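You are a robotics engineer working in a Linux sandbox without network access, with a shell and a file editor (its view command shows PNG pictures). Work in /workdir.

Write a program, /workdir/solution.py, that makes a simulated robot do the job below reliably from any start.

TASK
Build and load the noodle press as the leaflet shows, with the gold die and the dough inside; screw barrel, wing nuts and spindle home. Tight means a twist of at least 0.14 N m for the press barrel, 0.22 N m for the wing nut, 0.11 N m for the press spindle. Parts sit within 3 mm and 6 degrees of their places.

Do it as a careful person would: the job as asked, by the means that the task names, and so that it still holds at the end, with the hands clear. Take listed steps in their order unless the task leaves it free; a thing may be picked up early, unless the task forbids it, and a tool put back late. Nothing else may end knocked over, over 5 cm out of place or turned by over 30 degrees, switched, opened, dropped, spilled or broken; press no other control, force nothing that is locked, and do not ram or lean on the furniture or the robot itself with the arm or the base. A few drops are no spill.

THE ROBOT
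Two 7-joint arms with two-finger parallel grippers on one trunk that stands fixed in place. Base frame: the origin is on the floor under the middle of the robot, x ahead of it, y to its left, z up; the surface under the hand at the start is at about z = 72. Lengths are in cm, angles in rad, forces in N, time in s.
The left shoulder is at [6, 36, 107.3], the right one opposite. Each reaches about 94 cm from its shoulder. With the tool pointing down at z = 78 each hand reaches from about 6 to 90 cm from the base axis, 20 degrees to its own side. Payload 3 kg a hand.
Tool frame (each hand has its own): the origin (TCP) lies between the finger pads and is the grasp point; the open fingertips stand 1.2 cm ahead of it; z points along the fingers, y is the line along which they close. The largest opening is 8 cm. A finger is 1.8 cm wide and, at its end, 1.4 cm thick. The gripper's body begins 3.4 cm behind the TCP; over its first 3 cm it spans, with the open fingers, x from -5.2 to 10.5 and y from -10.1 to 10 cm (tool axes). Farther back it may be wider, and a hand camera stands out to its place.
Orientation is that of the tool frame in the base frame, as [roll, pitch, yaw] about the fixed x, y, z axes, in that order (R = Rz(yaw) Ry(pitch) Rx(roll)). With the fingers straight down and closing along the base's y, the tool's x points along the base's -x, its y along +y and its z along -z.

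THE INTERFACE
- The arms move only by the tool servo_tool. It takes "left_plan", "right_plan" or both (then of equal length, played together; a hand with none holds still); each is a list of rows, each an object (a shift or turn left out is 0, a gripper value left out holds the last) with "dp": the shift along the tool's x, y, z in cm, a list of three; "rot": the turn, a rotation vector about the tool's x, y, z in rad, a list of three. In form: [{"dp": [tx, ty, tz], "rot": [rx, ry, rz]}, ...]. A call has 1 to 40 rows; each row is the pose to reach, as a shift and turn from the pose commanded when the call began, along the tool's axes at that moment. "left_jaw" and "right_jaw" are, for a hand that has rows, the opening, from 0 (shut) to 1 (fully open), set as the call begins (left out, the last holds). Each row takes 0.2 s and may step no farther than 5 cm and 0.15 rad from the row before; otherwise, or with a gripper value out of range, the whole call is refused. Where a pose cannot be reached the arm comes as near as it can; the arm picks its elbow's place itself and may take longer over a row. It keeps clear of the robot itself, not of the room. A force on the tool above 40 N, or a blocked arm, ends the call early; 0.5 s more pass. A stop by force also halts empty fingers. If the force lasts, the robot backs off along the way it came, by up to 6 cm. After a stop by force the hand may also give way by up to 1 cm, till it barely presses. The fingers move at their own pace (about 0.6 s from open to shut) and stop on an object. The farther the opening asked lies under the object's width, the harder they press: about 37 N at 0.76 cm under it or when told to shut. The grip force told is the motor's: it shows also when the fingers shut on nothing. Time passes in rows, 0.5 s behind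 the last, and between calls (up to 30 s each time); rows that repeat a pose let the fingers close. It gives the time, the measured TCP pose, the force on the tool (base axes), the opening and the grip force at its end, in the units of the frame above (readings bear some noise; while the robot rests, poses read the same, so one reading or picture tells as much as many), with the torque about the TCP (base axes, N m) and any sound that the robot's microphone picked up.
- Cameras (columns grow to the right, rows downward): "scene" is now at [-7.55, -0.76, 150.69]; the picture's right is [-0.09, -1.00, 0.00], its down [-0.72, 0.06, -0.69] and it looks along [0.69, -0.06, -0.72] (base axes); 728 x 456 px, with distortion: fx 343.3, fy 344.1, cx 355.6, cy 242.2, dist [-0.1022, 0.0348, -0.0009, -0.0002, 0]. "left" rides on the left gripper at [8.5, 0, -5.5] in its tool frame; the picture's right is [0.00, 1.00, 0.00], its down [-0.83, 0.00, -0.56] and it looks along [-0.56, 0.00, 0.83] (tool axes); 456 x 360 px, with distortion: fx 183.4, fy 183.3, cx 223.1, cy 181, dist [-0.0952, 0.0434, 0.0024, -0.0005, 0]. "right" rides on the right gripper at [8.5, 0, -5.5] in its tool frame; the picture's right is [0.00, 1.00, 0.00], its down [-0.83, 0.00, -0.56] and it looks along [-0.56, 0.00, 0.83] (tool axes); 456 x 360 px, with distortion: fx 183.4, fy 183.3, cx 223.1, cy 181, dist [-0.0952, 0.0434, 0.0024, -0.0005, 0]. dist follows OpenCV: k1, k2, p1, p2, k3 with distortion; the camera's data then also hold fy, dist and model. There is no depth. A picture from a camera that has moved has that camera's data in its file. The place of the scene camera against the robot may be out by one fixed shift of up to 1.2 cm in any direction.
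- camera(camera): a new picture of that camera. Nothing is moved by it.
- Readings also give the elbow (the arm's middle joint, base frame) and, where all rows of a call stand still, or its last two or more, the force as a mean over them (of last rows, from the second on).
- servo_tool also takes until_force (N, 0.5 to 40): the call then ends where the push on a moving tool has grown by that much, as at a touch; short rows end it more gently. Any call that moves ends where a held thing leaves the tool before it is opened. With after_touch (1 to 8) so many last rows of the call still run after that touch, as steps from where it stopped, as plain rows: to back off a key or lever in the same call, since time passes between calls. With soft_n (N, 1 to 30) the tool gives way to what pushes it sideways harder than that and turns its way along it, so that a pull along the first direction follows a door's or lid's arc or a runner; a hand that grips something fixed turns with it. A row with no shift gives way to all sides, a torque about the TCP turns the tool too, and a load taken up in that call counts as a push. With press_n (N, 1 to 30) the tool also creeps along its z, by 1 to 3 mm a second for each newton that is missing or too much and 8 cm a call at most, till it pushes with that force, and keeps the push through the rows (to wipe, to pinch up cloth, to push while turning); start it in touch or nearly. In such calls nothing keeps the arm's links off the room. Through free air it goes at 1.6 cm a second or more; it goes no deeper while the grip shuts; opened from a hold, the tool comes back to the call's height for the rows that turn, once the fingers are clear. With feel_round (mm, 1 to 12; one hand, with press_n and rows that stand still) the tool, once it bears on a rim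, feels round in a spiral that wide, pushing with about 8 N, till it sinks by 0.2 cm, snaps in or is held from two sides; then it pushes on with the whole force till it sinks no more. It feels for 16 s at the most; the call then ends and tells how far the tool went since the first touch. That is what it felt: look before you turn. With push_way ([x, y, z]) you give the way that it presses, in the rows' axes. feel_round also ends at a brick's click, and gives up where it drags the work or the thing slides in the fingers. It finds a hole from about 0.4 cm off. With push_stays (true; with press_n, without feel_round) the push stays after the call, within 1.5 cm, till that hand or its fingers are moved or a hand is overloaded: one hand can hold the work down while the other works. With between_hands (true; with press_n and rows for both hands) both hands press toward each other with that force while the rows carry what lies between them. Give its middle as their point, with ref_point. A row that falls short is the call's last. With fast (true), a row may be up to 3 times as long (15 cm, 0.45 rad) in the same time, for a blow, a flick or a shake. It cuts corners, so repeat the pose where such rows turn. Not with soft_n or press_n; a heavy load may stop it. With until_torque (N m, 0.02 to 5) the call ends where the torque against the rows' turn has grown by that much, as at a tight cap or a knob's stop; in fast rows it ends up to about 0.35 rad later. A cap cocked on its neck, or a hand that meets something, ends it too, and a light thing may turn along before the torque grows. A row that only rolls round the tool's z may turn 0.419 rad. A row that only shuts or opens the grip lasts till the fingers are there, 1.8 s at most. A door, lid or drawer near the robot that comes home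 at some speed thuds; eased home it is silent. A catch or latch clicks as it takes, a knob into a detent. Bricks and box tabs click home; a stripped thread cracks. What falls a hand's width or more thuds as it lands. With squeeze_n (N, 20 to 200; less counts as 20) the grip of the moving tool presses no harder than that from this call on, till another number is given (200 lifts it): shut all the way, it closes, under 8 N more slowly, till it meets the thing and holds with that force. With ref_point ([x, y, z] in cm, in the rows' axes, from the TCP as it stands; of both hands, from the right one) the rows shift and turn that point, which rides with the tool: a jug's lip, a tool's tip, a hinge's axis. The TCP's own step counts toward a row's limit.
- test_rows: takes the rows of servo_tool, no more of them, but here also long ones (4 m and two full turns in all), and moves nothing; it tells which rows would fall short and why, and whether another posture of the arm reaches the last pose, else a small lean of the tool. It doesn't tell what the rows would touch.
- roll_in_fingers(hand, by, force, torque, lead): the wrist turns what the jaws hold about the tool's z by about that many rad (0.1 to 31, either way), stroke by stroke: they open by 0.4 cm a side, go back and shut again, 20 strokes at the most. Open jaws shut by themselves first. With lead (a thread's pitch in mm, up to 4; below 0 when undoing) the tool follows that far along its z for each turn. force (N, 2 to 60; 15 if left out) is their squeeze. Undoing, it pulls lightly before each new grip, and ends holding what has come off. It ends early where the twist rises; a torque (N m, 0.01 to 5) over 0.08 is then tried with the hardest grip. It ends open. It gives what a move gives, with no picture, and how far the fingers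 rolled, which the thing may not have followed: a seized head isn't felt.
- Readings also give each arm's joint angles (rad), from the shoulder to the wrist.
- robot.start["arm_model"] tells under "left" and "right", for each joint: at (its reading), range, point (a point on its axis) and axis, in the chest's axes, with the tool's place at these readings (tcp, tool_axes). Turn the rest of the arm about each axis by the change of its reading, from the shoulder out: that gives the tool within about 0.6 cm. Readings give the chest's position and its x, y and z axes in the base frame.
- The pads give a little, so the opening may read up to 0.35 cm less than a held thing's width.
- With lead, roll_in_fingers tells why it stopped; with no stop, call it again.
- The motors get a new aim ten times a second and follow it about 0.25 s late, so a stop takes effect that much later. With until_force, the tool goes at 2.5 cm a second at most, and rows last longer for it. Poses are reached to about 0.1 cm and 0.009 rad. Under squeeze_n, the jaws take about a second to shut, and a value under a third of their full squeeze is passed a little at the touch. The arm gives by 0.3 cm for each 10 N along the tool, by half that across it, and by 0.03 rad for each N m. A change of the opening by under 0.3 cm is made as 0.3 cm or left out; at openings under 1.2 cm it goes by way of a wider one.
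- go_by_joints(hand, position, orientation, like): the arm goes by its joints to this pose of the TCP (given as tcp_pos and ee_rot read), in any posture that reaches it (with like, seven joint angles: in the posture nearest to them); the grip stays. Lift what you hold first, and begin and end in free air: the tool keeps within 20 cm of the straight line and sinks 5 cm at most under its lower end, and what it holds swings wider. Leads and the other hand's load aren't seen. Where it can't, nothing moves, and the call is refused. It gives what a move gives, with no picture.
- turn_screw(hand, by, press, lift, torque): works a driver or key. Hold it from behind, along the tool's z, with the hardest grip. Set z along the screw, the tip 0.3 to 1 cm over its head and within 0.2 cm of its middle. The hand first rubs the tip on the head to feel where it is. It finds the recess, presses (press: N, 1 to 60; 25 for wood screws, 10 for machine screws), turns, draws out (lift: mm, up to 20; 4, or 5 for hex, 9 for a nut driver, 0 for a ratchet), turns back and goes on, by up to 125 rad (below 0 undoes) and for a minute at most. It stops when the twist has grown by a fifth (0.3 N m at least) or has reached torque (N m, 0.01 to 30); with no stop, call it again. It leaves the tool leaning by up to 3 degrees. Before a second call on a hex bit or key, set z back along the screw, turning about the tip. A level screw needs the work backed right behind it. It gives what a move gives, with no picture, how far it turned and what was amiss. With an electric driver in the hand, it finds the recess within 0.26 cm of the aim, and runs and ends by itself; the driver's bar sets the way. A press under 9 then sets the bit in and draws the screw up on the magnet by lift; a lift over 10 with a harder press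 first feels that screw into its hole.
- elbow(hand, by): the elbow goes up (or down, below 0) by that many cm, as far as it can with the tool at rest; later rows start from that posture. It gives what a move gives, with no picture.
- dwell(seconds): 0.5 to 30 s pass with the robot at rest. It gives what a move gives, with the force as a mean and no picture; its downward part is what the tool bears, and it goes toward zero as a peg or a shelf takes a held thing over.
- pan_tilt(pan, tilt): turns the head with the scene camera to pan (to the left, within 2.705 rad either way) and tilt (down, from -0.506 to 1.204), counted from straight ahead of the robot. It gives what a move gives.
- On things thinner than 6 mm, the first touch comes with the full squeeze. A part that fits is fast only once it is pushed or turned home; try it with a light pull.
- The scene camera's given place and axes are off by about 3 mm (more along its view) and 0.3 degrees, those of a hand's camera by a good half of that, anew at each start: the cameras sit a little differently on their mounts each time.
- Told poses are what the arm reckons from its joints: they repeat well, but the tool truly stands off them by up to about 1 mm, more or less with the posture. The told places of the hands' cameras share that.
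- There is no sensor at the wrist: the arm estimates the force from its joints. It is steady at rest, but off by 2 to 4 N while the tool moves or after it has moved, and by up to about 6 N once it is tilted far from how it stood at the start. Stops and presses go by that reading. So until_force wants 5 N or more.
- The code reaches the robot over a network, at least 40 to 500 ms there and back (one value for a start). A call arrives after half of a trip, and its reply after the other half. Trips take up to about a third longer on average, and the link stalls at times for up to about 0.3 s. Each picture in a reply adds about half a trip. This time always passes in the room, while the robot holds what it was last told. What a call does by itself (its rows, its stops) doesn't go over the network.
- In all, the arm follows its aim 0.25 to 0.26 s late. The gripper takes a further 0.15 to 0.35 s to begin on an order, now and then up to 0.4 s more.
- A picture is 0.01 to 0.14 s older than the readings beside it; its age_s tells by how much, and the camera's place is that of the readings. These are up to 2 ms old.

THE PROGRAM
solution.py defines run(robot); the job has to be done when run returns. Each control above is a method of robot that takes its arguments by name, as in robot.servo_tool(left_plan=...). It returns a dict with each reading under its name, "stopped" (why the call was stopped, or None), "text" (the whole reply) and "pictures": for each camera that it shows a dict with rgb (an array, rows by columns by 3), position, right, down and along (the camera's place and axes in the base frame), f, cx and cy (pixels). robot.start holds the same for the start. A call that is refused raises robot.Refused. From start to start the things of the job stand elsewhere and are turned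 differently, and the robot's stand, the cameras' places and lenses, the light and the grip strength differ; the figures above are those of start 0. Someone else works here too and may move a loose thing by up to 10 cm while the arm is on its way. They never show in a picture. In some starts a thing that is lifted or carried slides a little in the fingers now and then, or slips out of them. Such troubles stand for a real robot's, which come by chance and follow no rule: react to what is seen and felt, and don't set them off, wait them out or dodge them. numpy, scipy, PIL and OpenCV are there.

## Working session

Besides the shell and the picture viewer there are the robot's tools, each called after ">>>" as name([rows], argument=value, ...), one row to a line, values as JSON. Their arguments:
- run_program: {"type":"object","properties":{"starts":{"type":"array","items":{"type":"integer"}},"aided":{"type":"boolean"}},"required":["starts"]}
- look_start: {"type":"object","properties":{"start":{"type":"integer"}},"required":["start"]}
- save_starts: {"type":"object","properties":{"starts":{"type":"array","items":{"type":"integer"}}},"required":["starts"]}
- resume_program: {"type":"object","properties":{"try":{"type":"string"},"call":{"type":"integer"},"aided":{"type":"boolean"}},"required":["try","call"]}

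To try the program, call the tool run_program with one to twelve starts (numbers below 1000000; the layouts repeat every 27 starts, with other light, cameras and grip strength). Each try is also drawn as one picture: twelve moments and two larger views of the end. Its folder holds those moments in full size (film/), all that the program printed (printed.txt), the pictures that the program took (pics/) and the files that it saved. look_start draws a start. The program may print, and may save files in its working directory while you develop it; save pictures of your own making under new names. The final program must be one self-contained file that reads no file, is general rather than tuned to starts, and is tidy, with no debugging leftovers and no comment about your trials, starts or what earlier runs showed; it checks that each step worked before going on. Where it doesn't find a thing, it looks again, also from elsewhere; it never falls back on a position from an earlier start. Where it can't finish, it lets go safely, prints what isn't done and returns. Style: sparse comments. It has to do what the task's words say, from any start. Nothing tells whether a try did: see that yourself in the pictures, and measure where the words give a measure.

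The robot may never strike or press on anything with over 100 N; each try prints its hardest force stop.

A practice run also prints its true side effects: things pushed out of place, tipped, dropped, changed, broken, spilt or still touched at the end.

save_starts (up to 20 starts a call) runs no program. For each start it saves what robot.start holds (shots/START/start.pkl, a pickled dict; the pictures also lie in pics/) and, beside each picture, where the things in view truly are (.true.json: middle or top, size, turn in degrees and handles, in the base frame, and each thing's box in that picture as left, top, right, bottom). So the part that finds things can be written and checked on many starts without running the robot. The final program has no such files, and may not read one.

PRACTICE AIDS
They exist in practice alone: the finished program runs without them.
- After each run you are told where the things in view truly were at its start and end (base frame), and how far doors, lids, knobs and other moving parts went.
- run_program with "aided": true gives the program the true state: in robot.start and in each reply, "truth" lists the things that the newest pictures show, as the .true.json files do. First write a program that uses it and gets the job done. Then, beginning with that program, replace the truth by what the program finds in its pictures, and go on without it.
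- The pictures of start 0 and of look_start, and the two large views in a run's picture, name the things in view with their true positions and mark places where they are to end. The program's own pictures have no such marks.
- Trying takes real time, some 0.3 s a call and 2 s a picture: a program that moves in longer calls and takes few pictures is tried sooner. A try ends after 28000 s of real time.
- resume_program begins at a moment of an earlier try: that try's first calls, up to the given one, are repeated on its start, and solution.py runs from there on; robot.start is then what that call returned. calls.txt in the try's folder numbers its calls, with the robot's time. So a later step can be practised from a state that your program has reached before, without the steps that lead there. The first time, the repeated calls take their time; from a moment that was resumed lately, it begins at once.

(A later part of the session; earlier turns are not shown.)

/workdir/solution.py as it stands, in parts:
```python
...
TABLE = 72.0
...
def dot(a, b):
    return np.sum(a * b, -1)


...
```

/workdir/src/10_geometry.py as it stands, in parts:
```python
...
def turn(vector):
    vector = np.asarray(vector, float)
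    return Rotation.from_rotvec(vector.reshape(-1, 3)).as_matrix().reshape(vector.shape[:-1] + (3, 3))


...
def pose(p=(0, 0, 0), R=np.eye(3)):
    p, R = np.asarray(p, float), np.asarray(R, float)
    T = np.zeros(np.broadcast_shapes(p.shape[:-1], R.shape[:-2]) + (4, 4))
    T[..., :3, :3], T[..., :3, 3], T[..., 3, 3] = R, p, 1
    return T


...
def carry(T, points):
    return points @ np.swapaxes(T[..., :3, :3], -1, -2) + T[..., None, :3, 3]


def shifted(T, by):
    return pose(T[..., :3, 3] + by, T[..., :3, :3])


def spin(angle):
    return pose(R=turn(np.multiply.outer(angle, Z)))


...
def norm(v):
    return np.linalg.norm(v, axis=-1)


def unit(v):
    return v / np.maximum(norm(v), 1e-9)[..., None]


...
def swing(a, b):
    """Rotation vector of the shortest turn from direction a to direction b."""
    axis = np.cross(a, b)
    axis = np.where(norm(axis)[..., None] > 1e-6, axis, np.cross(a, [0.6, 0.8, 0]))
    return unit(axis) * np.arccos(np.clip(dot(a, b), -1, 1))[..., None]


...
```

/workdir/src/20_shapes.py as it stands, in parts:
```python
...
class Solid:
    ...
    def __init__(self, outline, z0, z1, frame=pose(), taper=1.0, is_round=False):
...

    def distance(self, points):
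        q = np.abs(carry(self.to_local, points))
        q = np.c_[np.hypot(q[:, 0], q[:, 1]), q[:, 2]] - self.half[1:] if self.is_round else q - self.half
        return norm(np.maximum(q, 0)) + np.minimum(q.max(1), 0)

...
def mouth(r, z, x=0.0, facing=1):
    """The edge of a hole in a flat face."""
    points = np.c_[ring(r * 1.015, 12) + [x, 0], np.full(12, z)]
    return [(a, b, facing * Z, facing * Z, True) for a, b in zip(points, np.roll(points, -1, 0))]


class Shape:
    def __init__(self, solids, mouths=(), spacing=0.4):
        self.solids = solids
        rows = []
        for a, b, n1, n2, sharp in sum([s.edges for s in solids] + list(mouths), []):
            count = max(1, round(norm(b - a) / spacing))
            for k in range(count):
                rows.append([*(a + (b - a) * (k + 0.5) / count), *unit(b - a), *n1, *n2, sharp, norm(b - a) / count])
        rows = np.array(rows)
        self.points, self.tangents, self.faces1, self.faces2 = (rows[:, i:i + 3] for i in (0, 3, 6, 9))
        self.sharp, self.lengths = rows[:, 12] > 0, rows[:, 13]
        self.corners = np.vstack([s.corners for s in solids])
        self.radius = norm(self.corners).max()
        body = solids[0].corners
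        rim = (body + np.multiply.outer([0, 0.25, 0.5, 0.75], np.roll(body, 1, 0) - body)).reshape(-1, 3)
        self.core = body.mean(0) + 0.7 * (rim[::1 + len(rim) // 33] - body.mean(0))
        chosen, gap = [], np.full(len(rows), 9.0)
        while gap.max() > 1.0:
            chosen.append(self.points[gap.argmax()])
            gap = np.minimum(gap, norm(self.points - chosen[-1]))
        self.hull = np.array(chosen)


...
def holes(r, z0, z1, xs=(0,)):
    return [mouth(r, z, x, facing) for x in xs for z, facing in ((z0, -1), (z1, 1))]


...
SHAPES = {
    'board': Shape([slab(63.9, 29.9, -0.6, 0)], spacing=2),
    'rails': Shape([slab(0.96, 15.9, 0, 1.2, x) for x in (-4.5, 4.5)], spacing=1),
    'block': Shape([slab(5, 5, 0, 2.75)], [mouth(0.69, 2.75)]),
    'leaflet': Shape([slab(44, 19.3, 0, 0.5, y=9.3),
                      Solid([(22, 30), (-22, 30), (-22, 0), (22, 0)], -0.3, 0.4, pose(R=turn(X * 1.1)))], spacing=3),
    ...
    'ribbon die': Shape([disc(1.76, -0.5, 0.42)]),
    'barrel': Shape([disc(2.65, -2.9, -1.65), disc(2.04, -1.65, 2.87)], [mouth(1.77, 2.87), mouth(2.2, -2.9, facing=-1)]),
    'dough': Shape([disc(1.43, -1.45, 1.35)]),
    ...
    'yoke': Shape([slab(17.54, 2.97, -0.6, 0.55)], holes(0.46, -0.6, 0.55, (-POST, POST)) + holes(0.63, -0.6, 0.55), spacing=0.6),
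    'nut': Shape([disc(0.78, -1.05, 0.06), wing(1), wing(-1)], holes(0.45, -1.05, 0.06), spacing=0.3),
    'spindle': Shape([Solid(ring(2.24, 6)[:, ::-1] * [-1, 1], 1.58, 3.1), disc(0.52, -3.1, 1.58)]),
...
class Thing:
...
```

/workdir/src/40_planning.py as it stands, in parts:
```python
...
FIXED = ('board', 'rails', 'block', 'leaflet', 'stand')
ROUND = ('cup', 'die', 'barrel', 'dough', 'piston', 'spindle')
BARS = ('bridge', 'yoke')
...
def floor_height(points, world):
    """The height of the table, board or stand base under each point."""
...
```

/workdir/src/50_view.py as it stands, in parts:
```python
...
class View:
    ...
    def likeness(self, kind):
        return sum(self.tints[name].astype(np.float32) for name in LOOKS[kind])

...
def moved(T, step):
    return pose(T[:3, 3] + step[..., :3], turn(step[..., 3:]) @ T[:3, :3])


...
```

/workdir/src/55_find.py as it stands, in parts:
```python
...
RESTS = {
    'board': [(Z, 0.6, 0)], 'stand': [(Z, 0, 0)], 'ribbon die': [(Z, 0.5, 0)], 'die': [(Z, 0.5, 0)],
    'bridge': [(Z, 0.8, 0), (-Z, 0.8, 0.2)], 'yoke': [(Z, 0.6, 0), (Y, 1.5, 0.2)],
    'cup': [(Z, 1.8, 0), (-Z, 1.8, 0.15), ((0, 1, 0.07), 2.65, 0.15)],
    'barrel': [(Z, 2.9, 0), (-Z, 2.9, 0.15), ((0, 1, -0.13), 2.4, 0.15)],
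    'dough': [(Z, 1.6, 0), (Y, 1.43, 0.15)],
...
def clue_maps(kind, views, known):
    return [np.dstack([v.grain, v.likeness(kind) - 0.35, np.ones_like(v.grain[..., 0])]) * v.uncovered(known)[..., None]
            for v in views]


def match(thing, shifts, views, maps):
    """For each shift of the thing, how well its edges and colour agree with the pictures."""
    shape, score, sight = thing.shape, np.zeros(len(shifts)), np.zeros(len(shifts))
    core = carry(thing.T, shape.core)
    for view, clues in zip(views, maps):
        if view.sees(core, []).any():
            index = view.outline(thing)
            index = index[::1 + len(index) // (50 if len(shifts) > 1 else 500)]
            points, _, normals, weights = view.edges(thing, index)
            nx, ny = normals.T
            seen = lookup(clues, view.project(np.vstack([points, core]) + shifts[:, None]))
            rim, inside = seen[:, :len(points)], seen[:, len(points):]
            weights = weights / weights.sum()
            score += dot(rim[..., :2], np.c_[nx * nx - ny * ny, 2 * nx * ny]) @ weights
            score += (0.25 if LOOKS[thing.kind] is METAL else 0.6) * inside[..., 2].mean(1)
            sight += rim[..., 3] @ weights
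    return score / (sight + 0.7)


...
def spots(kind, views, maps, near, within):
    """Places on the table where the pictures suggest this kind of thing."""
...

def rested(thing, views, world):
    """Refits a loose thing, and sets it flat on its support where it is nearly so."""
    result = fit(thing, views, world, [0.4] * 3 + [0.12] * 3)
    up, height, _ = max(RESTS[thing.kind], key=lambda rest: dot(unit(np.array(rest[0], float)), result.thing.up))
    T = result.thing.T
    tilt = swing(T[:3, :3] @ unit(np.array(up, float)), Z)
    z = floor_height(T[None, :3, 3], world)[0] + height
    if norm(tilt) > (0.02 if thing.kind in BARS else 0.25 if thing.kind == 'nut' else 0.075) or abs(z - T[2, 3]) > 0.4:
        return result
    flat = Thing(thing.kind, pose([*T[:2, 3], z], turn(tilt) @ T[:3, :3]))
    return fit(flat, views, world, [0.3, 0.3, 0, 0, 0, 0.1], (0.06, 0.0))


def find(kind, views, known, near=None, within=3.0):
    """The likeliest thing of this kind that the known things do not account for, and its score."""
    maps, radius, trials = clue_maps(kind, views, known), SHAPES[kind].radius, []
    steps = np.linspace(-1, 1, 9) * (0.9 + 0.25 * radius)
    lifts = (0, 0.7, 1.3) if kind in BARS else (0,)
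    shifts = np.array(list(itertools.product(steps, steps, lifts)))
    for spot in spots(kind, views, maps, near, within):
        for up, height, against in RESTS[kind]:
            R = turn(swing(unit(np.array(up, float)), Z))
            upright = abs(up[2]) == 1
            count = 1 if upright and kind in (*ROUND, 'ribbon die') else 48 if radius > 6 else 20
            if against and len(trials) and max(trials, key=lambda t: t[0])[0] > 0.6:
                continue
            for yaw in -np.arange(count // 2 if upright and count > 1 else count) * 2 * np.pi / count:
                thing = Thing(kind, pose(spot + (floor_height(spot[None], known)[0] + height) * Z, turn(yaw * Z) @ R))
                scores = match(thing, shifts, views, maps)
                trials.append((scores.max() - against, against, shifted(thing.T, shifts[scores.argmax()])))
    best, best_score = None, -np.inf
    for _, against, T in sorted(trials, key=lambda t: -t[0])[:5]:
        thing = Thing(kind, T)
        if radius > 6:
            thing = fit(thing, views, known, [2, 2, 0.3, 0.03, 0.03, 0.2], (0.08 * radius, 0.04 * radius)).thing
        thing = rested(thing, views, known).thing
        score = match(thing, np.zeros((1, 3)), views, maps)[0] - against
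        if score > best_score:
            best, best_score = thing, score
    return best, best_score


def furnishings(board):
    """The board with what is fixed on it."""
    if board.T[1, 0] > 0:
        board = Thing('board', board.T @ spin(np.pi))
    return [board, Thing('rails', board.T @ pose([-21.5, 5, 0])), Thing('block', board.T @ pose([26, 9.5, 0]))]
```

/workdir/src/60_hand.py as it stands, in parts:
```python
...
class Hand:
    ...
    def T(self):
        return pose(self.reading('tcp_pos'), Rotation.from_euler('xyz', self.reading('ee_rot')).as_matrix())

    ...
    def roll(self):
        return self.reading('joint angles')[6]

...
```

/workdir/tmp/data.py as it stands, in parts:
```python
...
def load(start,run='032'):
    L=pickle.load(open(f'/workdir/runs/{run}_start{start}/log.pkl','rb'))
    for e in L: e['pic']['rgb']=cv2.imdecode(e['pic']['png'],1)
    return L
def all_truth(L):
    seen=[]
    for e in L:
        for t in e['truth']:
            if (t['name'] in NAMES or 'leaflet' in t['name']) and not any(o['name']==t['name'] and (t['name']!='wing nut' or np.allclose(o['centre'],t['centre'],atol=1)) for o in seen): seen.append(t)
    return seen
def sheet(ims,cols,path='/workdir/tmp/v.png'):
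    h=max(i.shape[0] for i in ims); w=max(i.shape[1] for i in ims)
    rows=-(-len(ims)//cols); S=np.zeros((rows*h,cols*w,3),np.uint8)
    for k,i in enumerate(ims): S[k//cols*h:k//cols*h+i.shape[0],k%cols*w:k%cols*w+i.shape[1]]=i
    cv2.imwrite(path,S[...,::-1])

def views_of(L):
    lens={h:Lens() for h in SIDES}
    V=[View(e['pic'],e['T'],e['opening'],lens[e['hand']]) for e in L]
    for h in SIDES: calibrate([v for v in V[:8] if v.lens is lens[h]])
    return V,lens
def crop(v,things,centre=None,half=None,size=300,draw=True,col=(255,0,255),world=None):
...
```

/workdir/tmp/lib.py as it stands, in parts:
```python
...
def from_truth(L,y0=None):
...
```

```bash
cd /workdir; sed -i 's/(sc>.4)/int(sc>.4)/' tmp/findtest.py; cat > tmp/par.sh <<'E'
# usage: par.sh script args...  (splits args over two processes)
export OMP_NUM_THREADS=1 OPENBLAS_NUM_THREADS=1
s=$1; shift; a=("$@"); n=$(( (${#a[@]}+1)/2 ))
python3 $s "${a[@]:0:$n}" > /tmp/a.txt 2>&1 & python3 $s "${a[@]:$n}" > /tmp/b.txt 2>&1; wait; cat /tmp/a.txt /tmp/b.txt
E
bash tmp/par.sh tmp/findtest.py $(seq 27 38)
```

```text
27 leaf 0.2/0 die 0.30/0 s0.87>0.14 spin 0.20/1 s0.58>-0.01 ribb 0.20/0 s1.06>0.26 barr 0.27/2 s0.61>0.16 doug 0.21/0 s0.80>0.04 nut 0.21/2 s0.54 nut 0.20/5 s0.37>0.21 t30
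28 leaf 0.2/0 die 0.04/0 s1.07>0.26 spin 0.07/1 s0.60>0.02 ribb 0.04/0 s1.08>0.34 barr 0.26/6 s0.59>0.27 doug 0.12/0 s0.81>0.02 nut 0.04/1 s0.53 !!nut 0.56/3 s0.37>0.31 t26
29 leaf 0.7/0 !!die 44.96/12 s0.22>0.11 !!spin 0.33/24 s0.52>0.04 !!ribb 22.70/13 s0.37>0.18 barr 0.12/0 s0.71>0.16 doug 0.11/3 s0.89>-0.01 nut 0.24/3 s0.57 nut 0.28/2 s0.43>0.27 t24
30 leaf 0.5/1 die 0.08/0 s1.04>0.14 spin 0.05/0 s0.67>0.19 ribb 0.07/0 s1.07>0.34 barr 0.14/1 s0.65>0.17 doug 0.08/0 s0.50>0.16 nut 0.05/0 s0.57 nut 0.07/1 s0.56>0.32 t26
31 leaf 0.5/0 die 0.16/0 s1.01 spin 0.18/0 s0.57>0.06 ribb 0.13/0 s1.11>0.27 !!barr 0.46/7 s0.55>0.23 doug 0.17/0 s0.97>0.06 nut 0.22/0 s0.52 !!nut 0.57/63 s0.31>0.28 t31
32 leaf 0.1/0 !!yoke 0.16/11 s1.12 die 0.19/0 s0.63>0.27 spin 0.24/1 s0.54>0.04 ribb 0.09/0 s1.02>0.46 barr 0.10/0 s0.71>0.34 doug 0.08/0 s0.96>-0.06 nut 0.14/5 s0.60 nut 0.14/4 s0.58>0.27 t27
33 leaf 0.3/1 die 0.14/0 s1.00>0.22 spin 0.19/1 s0.49>0.17 ribb 0.11/0 s1.05>0.36 barr 0.08/0 s0.71>0.18 doug 0.12/0 s0.81>0.09 nut 0.10/2 s0.57 nut 0.18/0 s0.47>0.26 t22
34 leaf 0.3/1 die 0.13/0 s1.02>0.27 spin 0.12/2 s0.52>0.05 ribb 0.11/0 s1.08>0.38 barr 0.17/0 s0.66>0.15 doug 0.16/0 s0.95>-0.04 nut 0.20/1 s0.45 nut 0.23/3 s0.33>0.24 t25
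35 leaf 1.0/1 !!yoke 0.13/11 s1.07 die 0.15/0 s1.00>0.19 spin 0.03/1 s0.56>0.04 ribb 0.17/0 s1.04>0.35 barr 0.07/0 s0.77>0.17 doug 0.01/0 s0.62>0.14 nut 0.07/4 s0.63 nut 0.12/0 s0.54>0.35 t29
36 leaf 0.5/0 !!yoke 0.23/9 s1.10 die 0.14/0 s1.04>0.21 spin 0.09/1 s0.54>0.18 ribb 0.20/5 s0.69>0.34 !!barr 0.34/5 s0.59>0.23 doug 0.09/0 s0.92>-0.01 nut 0.19/1 s0.58 nut 0.18/1 s0.56>0.16 t28
37 leaf 1.4/0 die 0.10/0 s0.99>0.33 spin 0.13/1 s0.61>0.00 ribb 0.11/0 s0.73>0.37 !!barr 0.35/5 s0.58>0.29 doug 0.13/0 s0.99>-0.02 nut 0.15/2 s0.62 !!nut 23.01/112 s0.28>0.25 t28
38 leaf 0.4/0 !!yoke 0.09/11 s0.98 die 0.13/0 s0.84>0.20 spin 0.10/1 s0.50>0.08 ribb 0.07/0 s0.99>0.31 barr 0.17/6 s0.57>0.12 doug 0.06/0 s0.91>-0.02 nut 0.28/6 s0.61 nut 0.22/2 s0.54>0.25 t23
```

```bash
cd /workdir; python3 - <<'E'
p='/workdir/src/20_shapes.py'; s=open(p).read()
a=s.index("        body = solids[0].corners"); b=s.index("        chosen, gap = []")
s=s[:a]+'''        self.core = np.vstack([solid.inside(33 // tinted) for solid in solids[:tinted]])
'''+s[b:]
s=s.replace("def __init__(self, solids, mouths=(), spacing=0.4):","def __init__(self, solids, mouths=(), spacing=0.4, tinted=1):")
s=s.replace('''    def distance(self, points):''','''    def inside(self, count):
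        middle = self.corners.mean(0)
        rim = (self.corners + np.multiply.outer([0, 0.25, 0.5, 0.75], np.roll(self.corners, 1, 0) - self.corners)).reshape(-1, 3)
        return middle + 0.7 * (rim[::1 + len(rim) // count] - middle)

    def distance(self, points):''')
s=s.replace("holes(0.45, -1.05, 0.06), spacing=0.3)","holes(0.45, -1.05, 0.06), spacing=0.3, tinted=3)")
s=s.replace("mouth(2.2, -2.9, facing=-1)])","mouth(2.2, -2.9, facing=-1)], tinted=2)")
open(p,'w').write(s)
p='/workdir/src/55_find.py'; s=open(p).read()
s=s.replace("(0.25 if LOOKS[thing.kind] is METAL else 0.6) * inside","0.6 * inside")
open(p,'w').write(s)
E
cat > tmp/closetest.py <<'E'
exec(open('/workdir/tmp/data.py').read())
rng=np.random.default_rng(1); R={}
for s in sys.argv[1:]:
    L=load(int(s)); W=from_truth(all_truth(L)); V,lens=views_of(L)
    for i in range(8,len(L)):
        e=L[i]
        if e['tag'][2]!=5: continue
        W=from_truth(e['truth']+[t for t in all_truth(L) if t['name'] not in [q['name'] for q in e['truth']]])
        t=min([w for w in W if w.kind==e['tag'][0]],key=lambda w:norm(w.p-e['tag'][1])); K=[w for w in W if w is not t]
        f,sc=find(t.kind,V[i-1:i+1],K,near=t.p,within=2.5+3*(t.kind in BARS))
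        if f is None: print(s,t.kind,'NONE'); continue
        r=rested(f,V[i-1:i+1],K); ra=rested(f,V[:8]+V[i-1:i+1],K)
        ax=lambda f:np.degrees(np.arccos(np.clip(f.T[:3,2]@t.T[:3,2],-1,1)))
        tl=lambda f:abs(np.degrees(np.arccos(np.clip(f.T[2,2],-1,1))-np.arccos(t.T[2,2])))
        R.setdefault(t.kind,[]).append([norm((f.p-t.p)[:2]),abs(f.p-t.p)[2],tl(f),norm((ra.thing.p-t.p)[:2]),abs(ra.thing.p-t.p)[2],tl(ra.thing),sc,r.share])
        if norm(f.p-t.p)>.25 or tl(f)>5 or sc<.5: print(s,t.kind,t.p,(f.p-t.p).round(2),'all',(ra.thing.p-t.p).round(2),'tilt %.0f est %.0f %.0f sc %.2f sh %.2f'%(np.degrees(np.arccos(t.T[2,2])),np.degrees(np.arccos(f.T[2,2])),np.degrees(np.arccos(ra.thing.T[2,2])),sc,r.share))
np.set_printoptions(suppress=True,linewidth=200)
for k,v in R.items(): print(k.ljust(8),np.median(v,0).round(2),np.min(v,0)[-2:].round(2))
E
bash tmp/par.sh tmp/findtest.py $(seq 27 38) | sed 's/leaf.*ribb/ribb/; s/doug [^ ]* [^ ]*//'; bash tmp/par.sh tmp/closetest.py $(seq 27 38)
```

```text
27 ribb 0.20/0 s1.06>0.26 barr 0.27/1 s0.74>0.23  nut 0.21/2 s0.74 nut 0.19/1 s0.55>0.24 t21
28 ribb 0.04/0 s1.08>0.34 barr 0.26/6 s0.67>0.26  nut 0.04/1 s0.73 !!nut 0.56/3 s0.50>0.40 t25
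29 ribb 22.70/13 s0.37>0.18 barr 0.12/0 s0.84>0.17  nut 0.24/3 s0.76 nut 0.28/2 s0.62>0.28 t23
30 ribb 0.07/0 s1.07>0.34 barr 0.15/0 s0.75>0.19  nut 0.05/0 s0.77 nut 0.07/1 s0.76>0.38 t28
31 ribb 0.13/0 s1.11>0.27 !!barr 0.46/7 s0.72>0.24  nut 0.22/1 s0.73 nut 0.17/1 s0.49>0.33 t34
32 ribb 0.09/0 s1.02>0.46 barr 0.10/0 s0.86>0.38  nut 0.14/5 s0.80 nut 0.13/4 s0.77>0.27 t26
33 ribb 0.11/0 s1.05>0.36 barr 0.08/0 s0.86>0.18  nut 0.08/1 s0.77 nut 0.18/0 s0.66>0.34 t25
34 ribb 0.11/0 s1.08>0.38 barr 0.17/0 s0.81>0.16  nut 0.18/3 s0.64 nut 0.16/3 s0.60>0.24 t29
35 ribb 0.17/0 s1.04>0.35 barr 0.07/0 s0.92>0.11  nut 0.07/4 s0.83 nut 0.12/0 s0.75>0.42 t23
36 ribb 0.20/5 s0.69>0.34 !!barr 0.34/5 s0.70>0.22  nut 0.22/3 s0.74 nut 0.15/3 s0.77>0.24 t24
37 ribb 0.11/0 s0.73>0.37 !!barr 0.35/5 s0.70>0.34  nut 0.15/2 s0.81 !!nut 1.20/142 s0.32>0.32 t26
38 ribb 0.07/0 s0.99>0.31 barr 0.17/6 s0.72>0.19  nut 0.28/6 s0.81 nut 0.22/2 s0.74>0.29 t27
/workdir/tmp/closetest.py:14: RuntimeWarning: invalid value encountered in arccos
  tl=lambda f:abs(np.degrees(np.arccos(np.clip(f.T[2,2],-1,1))-np.arccos(t.T[2,2])))
27 barrel [ 66.  -30.7  75.4] [ 0.05 -0.1  -0.3 ] all [-0.03 -0.06 -0.21] tilt 13 est 13 13 sc 0.62 sh 0.44
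27 spindle [ 88.5 -29.5  73.9] [ 0.12 -0.09  0.03] all [ 0.07 -0.08  0.03] tilt 90 est 90 90 sc 0.45 sh 0.52
27 nut [56.5 16.1 72.8] [-0.54  0.41  0.02] all [-0.12  0.03  0.01] tilt 90 est 90 92 sc 0.46 sh 0.35
29 dough [ 56.6 -29.9  73.9] [-0.13  0.16  0.14] all [-0.01 -0.02  0.1 ] tilt 16 est 8 15 sc 0.63 sh 0.46
29 spindle [ 91.2 -16.2  73.4] [0.03 0.24 0.56] all [0.   0.21 0.36] tilt 73 est 83 83 sc 0.57 sh 0.51
30 dough [ 85.4 -38.6  73.6] [ 0.05 -0.07  0.  ] all [-0.16  0.11 -0.04] tilt 0 est 0 6 sc 0.42 sh 0.40
30 piston [ 61.  -35.9  73.9] [-0.15  0.39 -0.16] all [-0.23  0.58 -0.01] tilt 19 est 15 23 sc 0.67 sh 0.46
30 die [64.6 16.5 73.1] [ 0.1  -0.2  -0.24] all [-0.01  0.    0.  ] tilt 0 est 9 0 sc 0.86 sh 0.69
31 cup [ 70.8 -41.3  74.2] [-0.15  0.22  0.21] all [-0.16  0.16  0.14] tilt 10 est 12 12 sc 0.92 sh 0.74
32 nut [76.1 14.7 73.4] [-0.05  0.22  0.22] all [-0.08  0.11 -0.02] tilt 90 est 99 92 sc 0.71 sh 0.55
barrel   [0.06 0.01 0.39 0.06 0.02 0.41 0.69 0.59] [0.62 0.44]
spindle  [0.13 0.03 0.   0.1  0.03 0.   0.61 0.52] [0.45 0.51]
dough    [0.11 0.   0.   0.09 0.   0.   0.68 0.65] [0.42 0.4 ]
piston   [0.09 0.01 0.69 0.12 0.   0.48 0.81 0.65] [0.67 0.46]
cup      [0.07 0.    nan 0.09 0.    nan 0.9  0.52] [0.86 0.4 ]
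die      [0.09 0.    nan 0.04 0.    nan 0.86 0.69] [0.84 0.65]
nut      [0.07 0.11 0.38 0.11 0.03 0.86 0.71 0.62] [0.46 0.35]
bridge   [0.07 0.03 0.22 0.08 0.06 0.51 0.87 0.85] [0.72 0.71]
yoke     [0.04 0.02 0.64 0.05 0.09 2.41 0.9  0.86] [0.83 0.7 ]
/workdir/tmp/closetest.py:14: RuntimeWarning: invalid value encountered in arccos
  tl=lambda f:abs(np.degrees(np.arccos(np.clip(f.T[2,2],-1,1))-np.arccos(t.T[2,2])))
33 dough [ 69.4 -40.5  73.6] [-0.04  0.08  0.  ] all [-0.04  0.09  0.  ] tilt 0 est 0 0 sc 0.16 sh 0.25
34 cup [ 63.5 -40.7  74.3] [-0.12  0.25  0.2 ] all [-0.08  0.17  0.05] tilt 12 est 14 14 sc 0.94 sh 0.76
36 nut [71.4 18.5 73.4] [0.08 0.14 0.21] all [-0.   -0.02 -0.12] tilt 90 est 93 91 sc 0.77 sh 0.74
37 nut [ 59.1 -36.3  72.7] [0.8  0.17 0.12] all [ 0.92 -0.24  0.12] tilt 123 est 90 90 sc 0.41 sh 0.31
37 spindle [ 76.5 -30.   74.5] [-0.62  0.11  0.19] all [ 0.11 -0.09  0.03] tilt 90 est 89 90 sc 0.45 sh 0.53
dough    [0.12 0.    nan 0.1  0.    nan 0.73 0.74] [0.16 0.25]
nut      [0.13 0.11 1.22 0.1  0.07 0.73 0.7  0.68] [0.41 0.31]
piston   [0.11 0.   0.   0.11 0.   0.   0.81 0.67] [0.75 0.6 ]
spindle  [0.12 0.03 0.   0.12 0.03 0.   0.55 0.51] [0.45 0.47]
cup      [0.1  0.   0.   0.11 0.   0.   0.9  0.53] [0.84 0.5 ]
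barrel   [0.09 0.02 0.08 0.08 0.06 0.04 0.67 0.62] [0.59 0.55]
die      [0.09 0.    nan 0.1  0.    nan 0.83 0.7 ] [0.61 0.64]
yoke     [0.1  0.03 0.21 0.12 0.03 0.46 0.88 0.87] [0.84 0.86]
bridge   [0.05 0.05 0.24 0.04 0.06 0.35 0.87 0.85] [0.85 0.73]
```

```bash
cd /workdir; cat > tmp/t.py <<'E'
exec(open('/workdir/tmp/data.py').read())
ims=[]
for s,k,y in ((33,'dough',-39),(37,'nut',-36),(27,'nut',16),(37,'spindle',-30),(29,'spindle',-16),(30,'piston',-36)):
    L=load(s); V,lens=views_of(L)
    i=min([i for i in range(8,len(L)) if L[i]['tag'][0]==k and L[i]['tag'][2]==5],key=lambda i:abs(L[i]['tag'][1][1]-y)); e=L[i]
    W=from_truth(e['truth']+[t for t in all_truth(L) if t['name'] not in [q['name'] for q in e['truth']]])
    t=min([w for w in W if w.kind==k],key=lambda w:norm(w.p-e['tag'][1])); K=[w for w in W if w is not t]
    f,sc=find(k,V[i-1:i+1],K,near=t.p,within=2.5)
    sv=sorted(V[:8],key=lambda v:norm(v.eye-t.p))
    col=[crop(V[i],[f],world=K),crop(V[i],[f],draw=False),crop(sv[0],[f],draw=False)]
    v=V[i]; keep=v.picture['rgb']; lk=v.likeness(k); v.picture['rgb']=np.repeat((lk*255).astype(np.uint8)[...,None],3,2); col.append(crop(v,[f],draw=False))
    ims.append(np.vstack(col))
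sheet(ims,6)
E
python3 tmp/t.py
```

```text
(no output)
```

View /workdir/tmp/v.png

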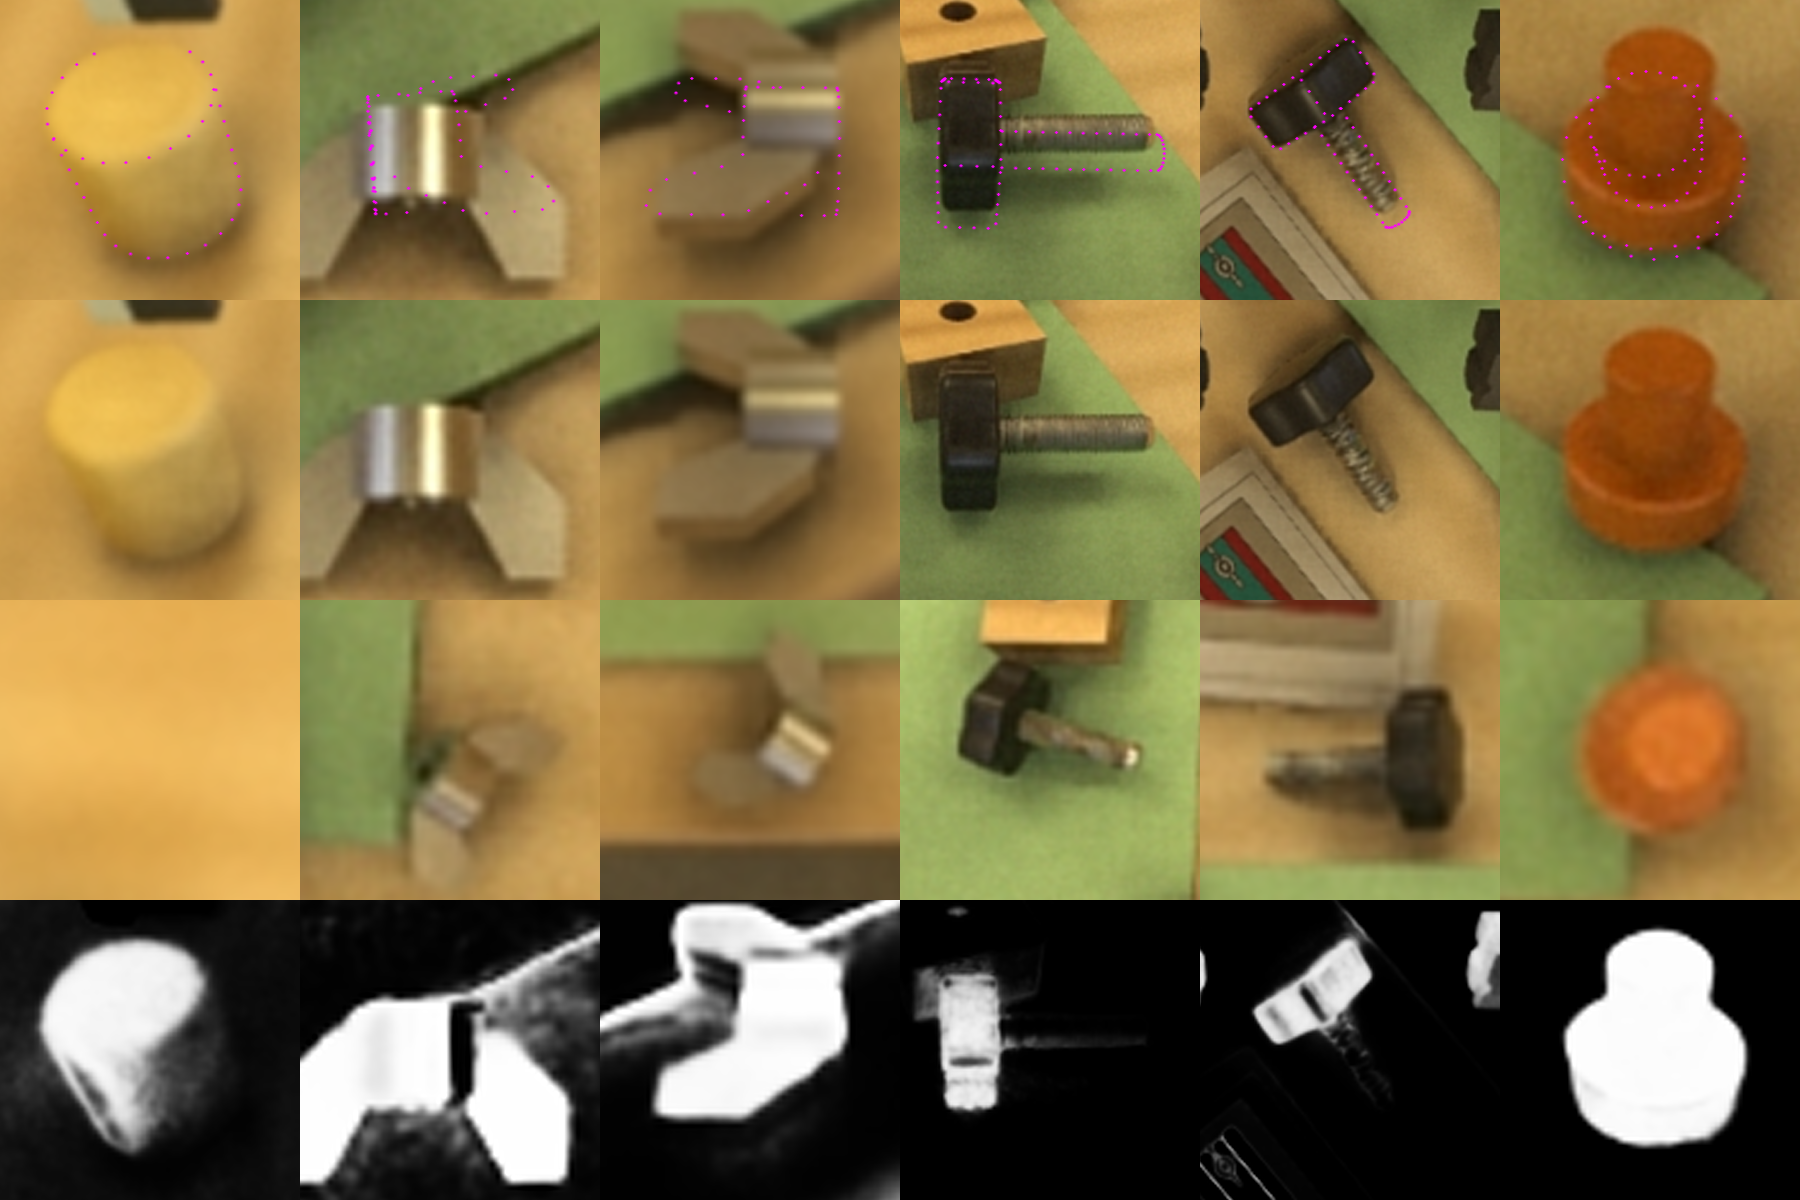

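```bash
cd /workdir; python3 - <<'E'
p='/workdir/src/55_find.py'; s=open(p).read()
a=s.index("def find(kind"); b=s.index("def furnishings")
s=s[:a]+'''def polish(starts, views, known, maps, shakes=14):
    """The best fit from these starts and from shaken copies of the best so far, with its score."""
    best, best_score = starts[0], -np.inf
    radius = best.shape.radius
    steps = np.random.default_rng(0).normal(size=(shakes, 6)) * [0.4, 0.4, 0.2, *[min(0.2, 0.7 / radius)] * 3]
    for start in [*starts, *steps]:
        thing = rested(start if isinstance(start, Thing) else Thing(best.kind, moved(best.T, start)), views, known).thing
        up, _, against = nearest_rest(thing)
        sunk = -(carry(thing.T, thing.shape.hull)[:, 2].min() - TABLE + 0.15)
        score = match(thing, np.zeros((1, 3)), views, maps)[0] - against - 0.1 * norm(up - thing.up) - 0.2 * max(sunk, 0)
        if score > best_score:
            best, best_score = thing, score
    return best, best_score


def find(kind, views, known, near=None, within=3.0):
    """The likeliest thing of this kind that the known things do not account for, and its score."""
    maps, radius, trials = clue_maps(kind, views, known), SHAPES[kind].radius, []
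    steps = np.linspace(-1, 1, 9) * (0.9 + 0.25 * radius)
    shifts = np.array(list(itertools.product(steps, steps, (0, 0.7, 1.3) if kind in BARS else (0,))))
    blurs = [0.35 * (steps[1] - steps[0]) * v.picture['f'] / (v.eye[2] - TABLE) for v in views]
    soft = [cv2.GaussianBlur(m, (0, 0), b) * np.float32([np.hypot(1, b / 2)] * 2 + [1, 1]) for m, b in zip(maps, blurs)]
    for spot in spots(kind, views, maps, near, within):
        for up, height, against in RESTS[kind]:
            on_end = abs(up[2]) == 1
            count = 1 if on_end and kind in (*ROUND, 'ribbon die') else 48 if radius > 6 else 20
            start = pose(R=turn(swing(unit(np.array(up, float)), Z)))
            for yaw in -np.arange(max(count // 2, 1) if on_end else count) * 2 * np.pi / count:
                thing = Thing(kind, shifted(spin(yaw) @ start, spot + (floor_height(spot[None], known)[0] + height) * Z))
                scores = match(thing, shifts, views, soft)
                trials.append((scores.max() - against, Thing(kind, shifted(thing.T, shifts[scores.argmax()]))))
    starts = [thing for _, thing in sorted(trials, key=lambda t: -t[0])[:6]]
    if radius > 6:
        starts = [fit(t, views, known, [2, 2, 0.3, 0.03, 0.03, 0.2], (0.08 * radius, 0.04 * radius)).thing for t in starts[:3]]
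    return polish(starts, views, known, maps, 0 if kind in FIXED else 14) if starts else (None, 0)


'''+s[b:]
s=s.replace('''def rested(thing''','''def nearest_rest(thing):
    rests = [(unit(np.array(up, float)), height, against) for up, height, against in RESTS[thing.kind]]
    if thing.kind in ROUND:
        rests = [(np.r_[norm(up[:2]) * unit(thing.up[:2]), up[2]], height, against) for up, height, against in rests]
    return max(rests, key=lambda rest: rest[0] @ thing.up)


def rested(thing''')
s=s.replace("    up, height, _ = max(RESTS[thing.kind], key=lambda rest: dot(unit(np.array(rest[0], float)), result.thing.up))","    up, height, _ = nearest_rest(result.thing)").replace("swing(T[:3, :3] @ unit(np.array(up, float)), Z)","swing(T[:3, :3] @ up, Z)")
open(p,'w').write(s)
E
sed -i 's/np.arccos(t.T\[2,2\])/np.arccos(np.clip(t.T[2,2],-1,1))/g' tmp/closetest.py
bash tmp/par.sh tmp/findtest.py $(seq 27 38) | sed 's/leaf [^ ]*//'; bash tmp/par.sh tmp/closetest.py $(seq 27 38)
```

```text
27  die 0.30/0 s0.88>0.14 spin 0.20/1 s0.55>-0.04 ribb 0.19/0 s1.06>0.27 barr 0.25/1 s0.76>0.19 doug 0.21/0 s0.80>0.05 nut 0.21/2 s0.71 nut 0.19/1 s0.53>0.24 t48
28  die 0.08/6 s1.07>0.27 spin 0.08/0 s0.60>0.06 ribb 0.04/0 s1.08>0.34 barr 0.25/6 s0.65>0.20 doug 0.13/0 s0.81>0.03 nut 0.04/1 s0.70 nut 0.19/1 s0.56>0.40 t42
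29  !!die 44.93/14 s0.22>0.10 !!spin 0.29/25 s0.50>0.02 !!ribb 22.65/7 s0.36>0.18 barr 0.12/0 s0.84>0.17 doug 0.11/3 s0.86>-0.01 nut 0.22/1 s0.74 nut 0.29/3 s0.60>0.28 t38
30  die 0.08/0 s1.05>0.12 spin 0.05/0 s0.67>0.21 ribb 0.07/0 s1.08>0.38 barr 0.14/0 s0.74>0.18 doug 0.09/0 s0.51>0.16 nut 0.06/2 s0.75 nut 0.06/1 s0.73>0.38 t40
31  die 0.16/0 s1.01 spin 0.19/0 s0.57>0.04 ribb 0.14/0 s1.11>0.38 !!barr 0.45/7 s0.63>0.23 doug 0.17/0 s0.98>0.07 nut 0.23/1 s0.70 nut 0.13/4 s0.54>0.42 t43
32  !!yoke 0.16/11 s1.11 die 0.20/0 s0.66>0.38 spin 0.23/1 s0.51>0.06 ribb 0.08/0 s1.03>0.45 barr 0.10/0 s0.86>0.37 doug 0.08/0 s0.96>-0.06 nut 0.14/5 s0.77 nut 0.09/7 s0.75>0.28 t40
33  die 0.14/0 s1.02>0.23 spin 0.18/1 s0.49>0.17 ribb 0.11/0 s1.06>0.36 barr 0.09/0 s0.87>0.16 doug 0.12/0 s0.82>0.11 nut 0.08/2 s0.75 nut 0.18/0 s0.63>0.35 t48
34  die 0.13/0 s1.03>0.32 spin 0.12/2 s0.52>0.08 ribb 0.11/0 s1.09>0.38 barr 0.18/0 s0.81>0.13 doug 0.16/0 s0.96>-0.04 nut 0.18/3 s0.62 nut 0.20/4 s0.58>0.27 t39
35  !!yoke 0.13/11 s1.06 die 0.15/0 s1.01>0.18 spin 0.03/1 s0.56>0.03 ribb 0.17/0 s1.04>0.35 barr 0.07/0 s0.92>0.09 doug 0.01/0 s0.64>0.18 nut 0.11/6 s0.80 nut 0.12/0 s0.71>0.42 t40
36  !!yoke 0.23/9 s1.09 die 0.14/0 s1.06>0.34 spin 0.11/0 s0.51>0.17 ribb 0.20/5 s0.68>0.32 !!barr 0.33/5 s0.62>0.21 doug 0.09/0 s0.92>-0.01 nut 0.20/1 s0.75 nut 0.18/1 s0.72>0.24 t42
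37  die 0.10/0 s1.00>0.34 spin 0.14/2 s0.61>0.04 ribb 0.17/5 s0.74>0.36 !!barr 0.32/4 s0.63>0.33 doug 0.13/0 s0.99>-0.01 nut 0.16/2 s0.79 !!nut 30.12/107 s0.30>0.31 t40
38  !!yoke 0.09/11 s0.96 die 0.13/0 s0.86>0.21 spin 0.10/1 s0.50>0.05 ribb 0.06/0 s0.99>0.36 barr 0.18/6 s0.67>0.19 doug 0.06/0 s0.92>-0.02 nut 0.28/6 s0.78 nut 0.22/2 s0.72>0.30 t40
27 spindle [ 88.5 -29.5  73.9] [ 0.2  -0.1   0.53] all [ 0.06 -0.08  0.03] tilt 90 est 92 90 sc 0.43 sh 0.52
27 nut [64.9 14.4 73.4] [ 0.14 -0.05  0.26] all [-0.07 -0.02  0.01] tilt 90 est 91 91 sc 0.70 sh 0.69
27 nut [56.5 16.1 72.8] [-0.17  0.12  0.2 ] all [-0.12 -0.01  0.06] tilt 90 est 92 94 sc 0.61 sh 0.57
29 spindle [ 91.2 -16.2  73.4] [0.03 0.24 0.53] all [0.   0.21 0.36] tilt 73 est 83 83 sc 0.56 sh 0.51
29 nut [63.3 -1.1 73.4] [-0.11 -0.08  0.3 ] all [-0.08 -0.09  0.22] tilt 90 est 92 91 sc 0.73 sh 0.75
30 dough [ 85.4 -38.6  73.6] [ 0.11 -0.05  0.01] all [-0.16  0.11 -0.05] tilt 0 est 4 7 sc 0.42 sh 0.40
30 piston [ 61.  -35.9  73.9] [-0.15  0.39 -0.16] all [-0.23  0.58 -0.01] tilt 19 est 15 23 sc 0.64 sh 0.46
30 die [64.6 16.5 73.1] [ 0.1  -0.2  -0.24] all [-0.01  0.    0.  ] tilt 0 est 9 0 sc 0.84 sh 0.69
31 cup [ 70.8 -41.3  74.2] [-0.15  0.23  0.22] all [-0.16  0.15  0.14] tilt 10 est 12 12 sc 0.90 sh 0.75
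32 nut [76.1 14.7 73.4] [-0.03  0.26  0.33] all [-0.08  0.11 -0.02] tilt 90 est 99 92 sc 0.68 sh 0.53
barrel   [0.05 0.01 0.39 0.06 0.02 0.31 0.68 0.59] [0.6  0.44]
spindle  [0.16 0.03 0.   0.1  0.03 0.   0.61 0.52] [0.43 0.51]
dough    [0.11 0.   0.   0.09 0.   0.   0.71 0.66] [0.42 0.4 ]
piston   [0.1  0.01 0.6  0.12 0.   0.51 0.79 0.66] [0.64 0.46]
cup      [0.06 0.   0.   0.08 0.   0.   0.9  0.51] [0.87 0.4 ]
die      [0.09 0.   0.   0.05 0.   0.   0.85 0.68] [0.84 0.66]
nut      [0.14 0.15 1.13 0.11 0.03 0.88 0.68 0.62] [0.6  0.53]
bridge   [0.07 0.03 0.2  0.08 0.06 0.49 0.87 0.85] [0.72 0.71]
yoke     [0.04 0.02 0.25 0.05 0.09 2.37 0.88 0.86] [0.83 0.7 ]
/workdir/tmp/closetest.py:16: RuntimeWarning: invalid value encountered in arccos
  if norm(f.p-t.p)>.25 or tl(f)>5 or sc<.5: print(s,t.kind,t.p,(f.p-t.p).round(2),'all',(ra.thing.p-t.p).round(2),'tilt %.0f est %.0f %.0f sc %.2f sh %.2f'%(np.degrees(np.arccos(np.clip(t.T[2,2],-1,1))),np.degrees(np.arccos(f.T[2,2])),np.degrees(np.arccos(ra.thing.T[2,2])),sc,r.share))
33 dough [ 69.4 -40.5  73.6] [-0.04  0.09  0.  ] all [-0.03  0.08  0.  ] tilt 0 est 0 0 sc 0.17 sh 0.25
33 nut [ 59.2 -36.3  72.8] [-0.23  0.1   0.18] all [-0.13  0.11  0.04] tilt 90 est 88 89 sc 0.70 sh 0.70
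33 die [68.6 11.6 73.1] [-0.1   0.1  -0.19] all [-0.1  -0.09  0.  ] tilt 0 est 5 0 sc 0.84 sh 0.64
34 cup [ 63.5 -40.7  74.3] [-0.12  0.25  0.2 ] all [-0.08  0.16  0.05] tilt 12 est 14 14 sc 0.92 sh 0.77
34 die [62.7 -3.7 73.1] [ 0.11  0.03 -0.35] all [-0.08  0.05  0.  ] tilt 0 est 4 nan sc 0.84 sh 0.75
34 nut [56.5  8.1 72.8] [-0.13  0.03  0.23] all [-0.05  0.04  0.11] tilt 90 est 92 90 sc 0.74 sh 0.80
36 die [68.7 12.  73.1] [ 0.13  0.04 -0.43] all [-0.05  0.03 -0.18] tilt 0 est 7 5 sc 0.67 sh 0.85
36 nut [71.4 18.5 73.4] [0.08 0.14 0.21] all [-0.   -0.02 -0.12] tilt 90 est 93 91 sc 0.74 sh 0.74
37 nut [ 59.1 -36.3  72.7] [-0.01 -0.27  0.19] all [ 0.04 -0.22  0.09] tilt 123 est 126 125 sc 0.57 sh 0.59
dough    [0.12 0.   0.   0.1  0.   0.   0.75 0.76] [0.17 0.25]
nut      [0.13 0.18 1.37 0.1  0.07 0.74 0.67 0.68] [0.57 0.55]
piston   [0.11 0.   0.   0.11 0.   0.   0.8  0.67] [0.75 0.62]
spindle  [0.12 0.03 0.   0.12 0.03 0.   0.55 0.51] [0.53 0.46]
cup      [0.1  0.   0.   0.11 0.   0.   0.9  0.52] [0.85 0.49]
barrel   [0.09 0.01 0.04 0.08 0.06 0.01 0.67 0.61] [0.59 0.54]
die      [0.13 0.19 4.45 0.1  0.   0.   0.84 0.75] [0.62 0.64]
yoke     [0.1  0.03 0.12 0.12 0.03 0.46 0.88 0.87] [0.83 0.86]
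bridge   [0.05 0.05 0.21 0.04 0.06 0.35 0.87 0.85] [0.85 0.73]
```

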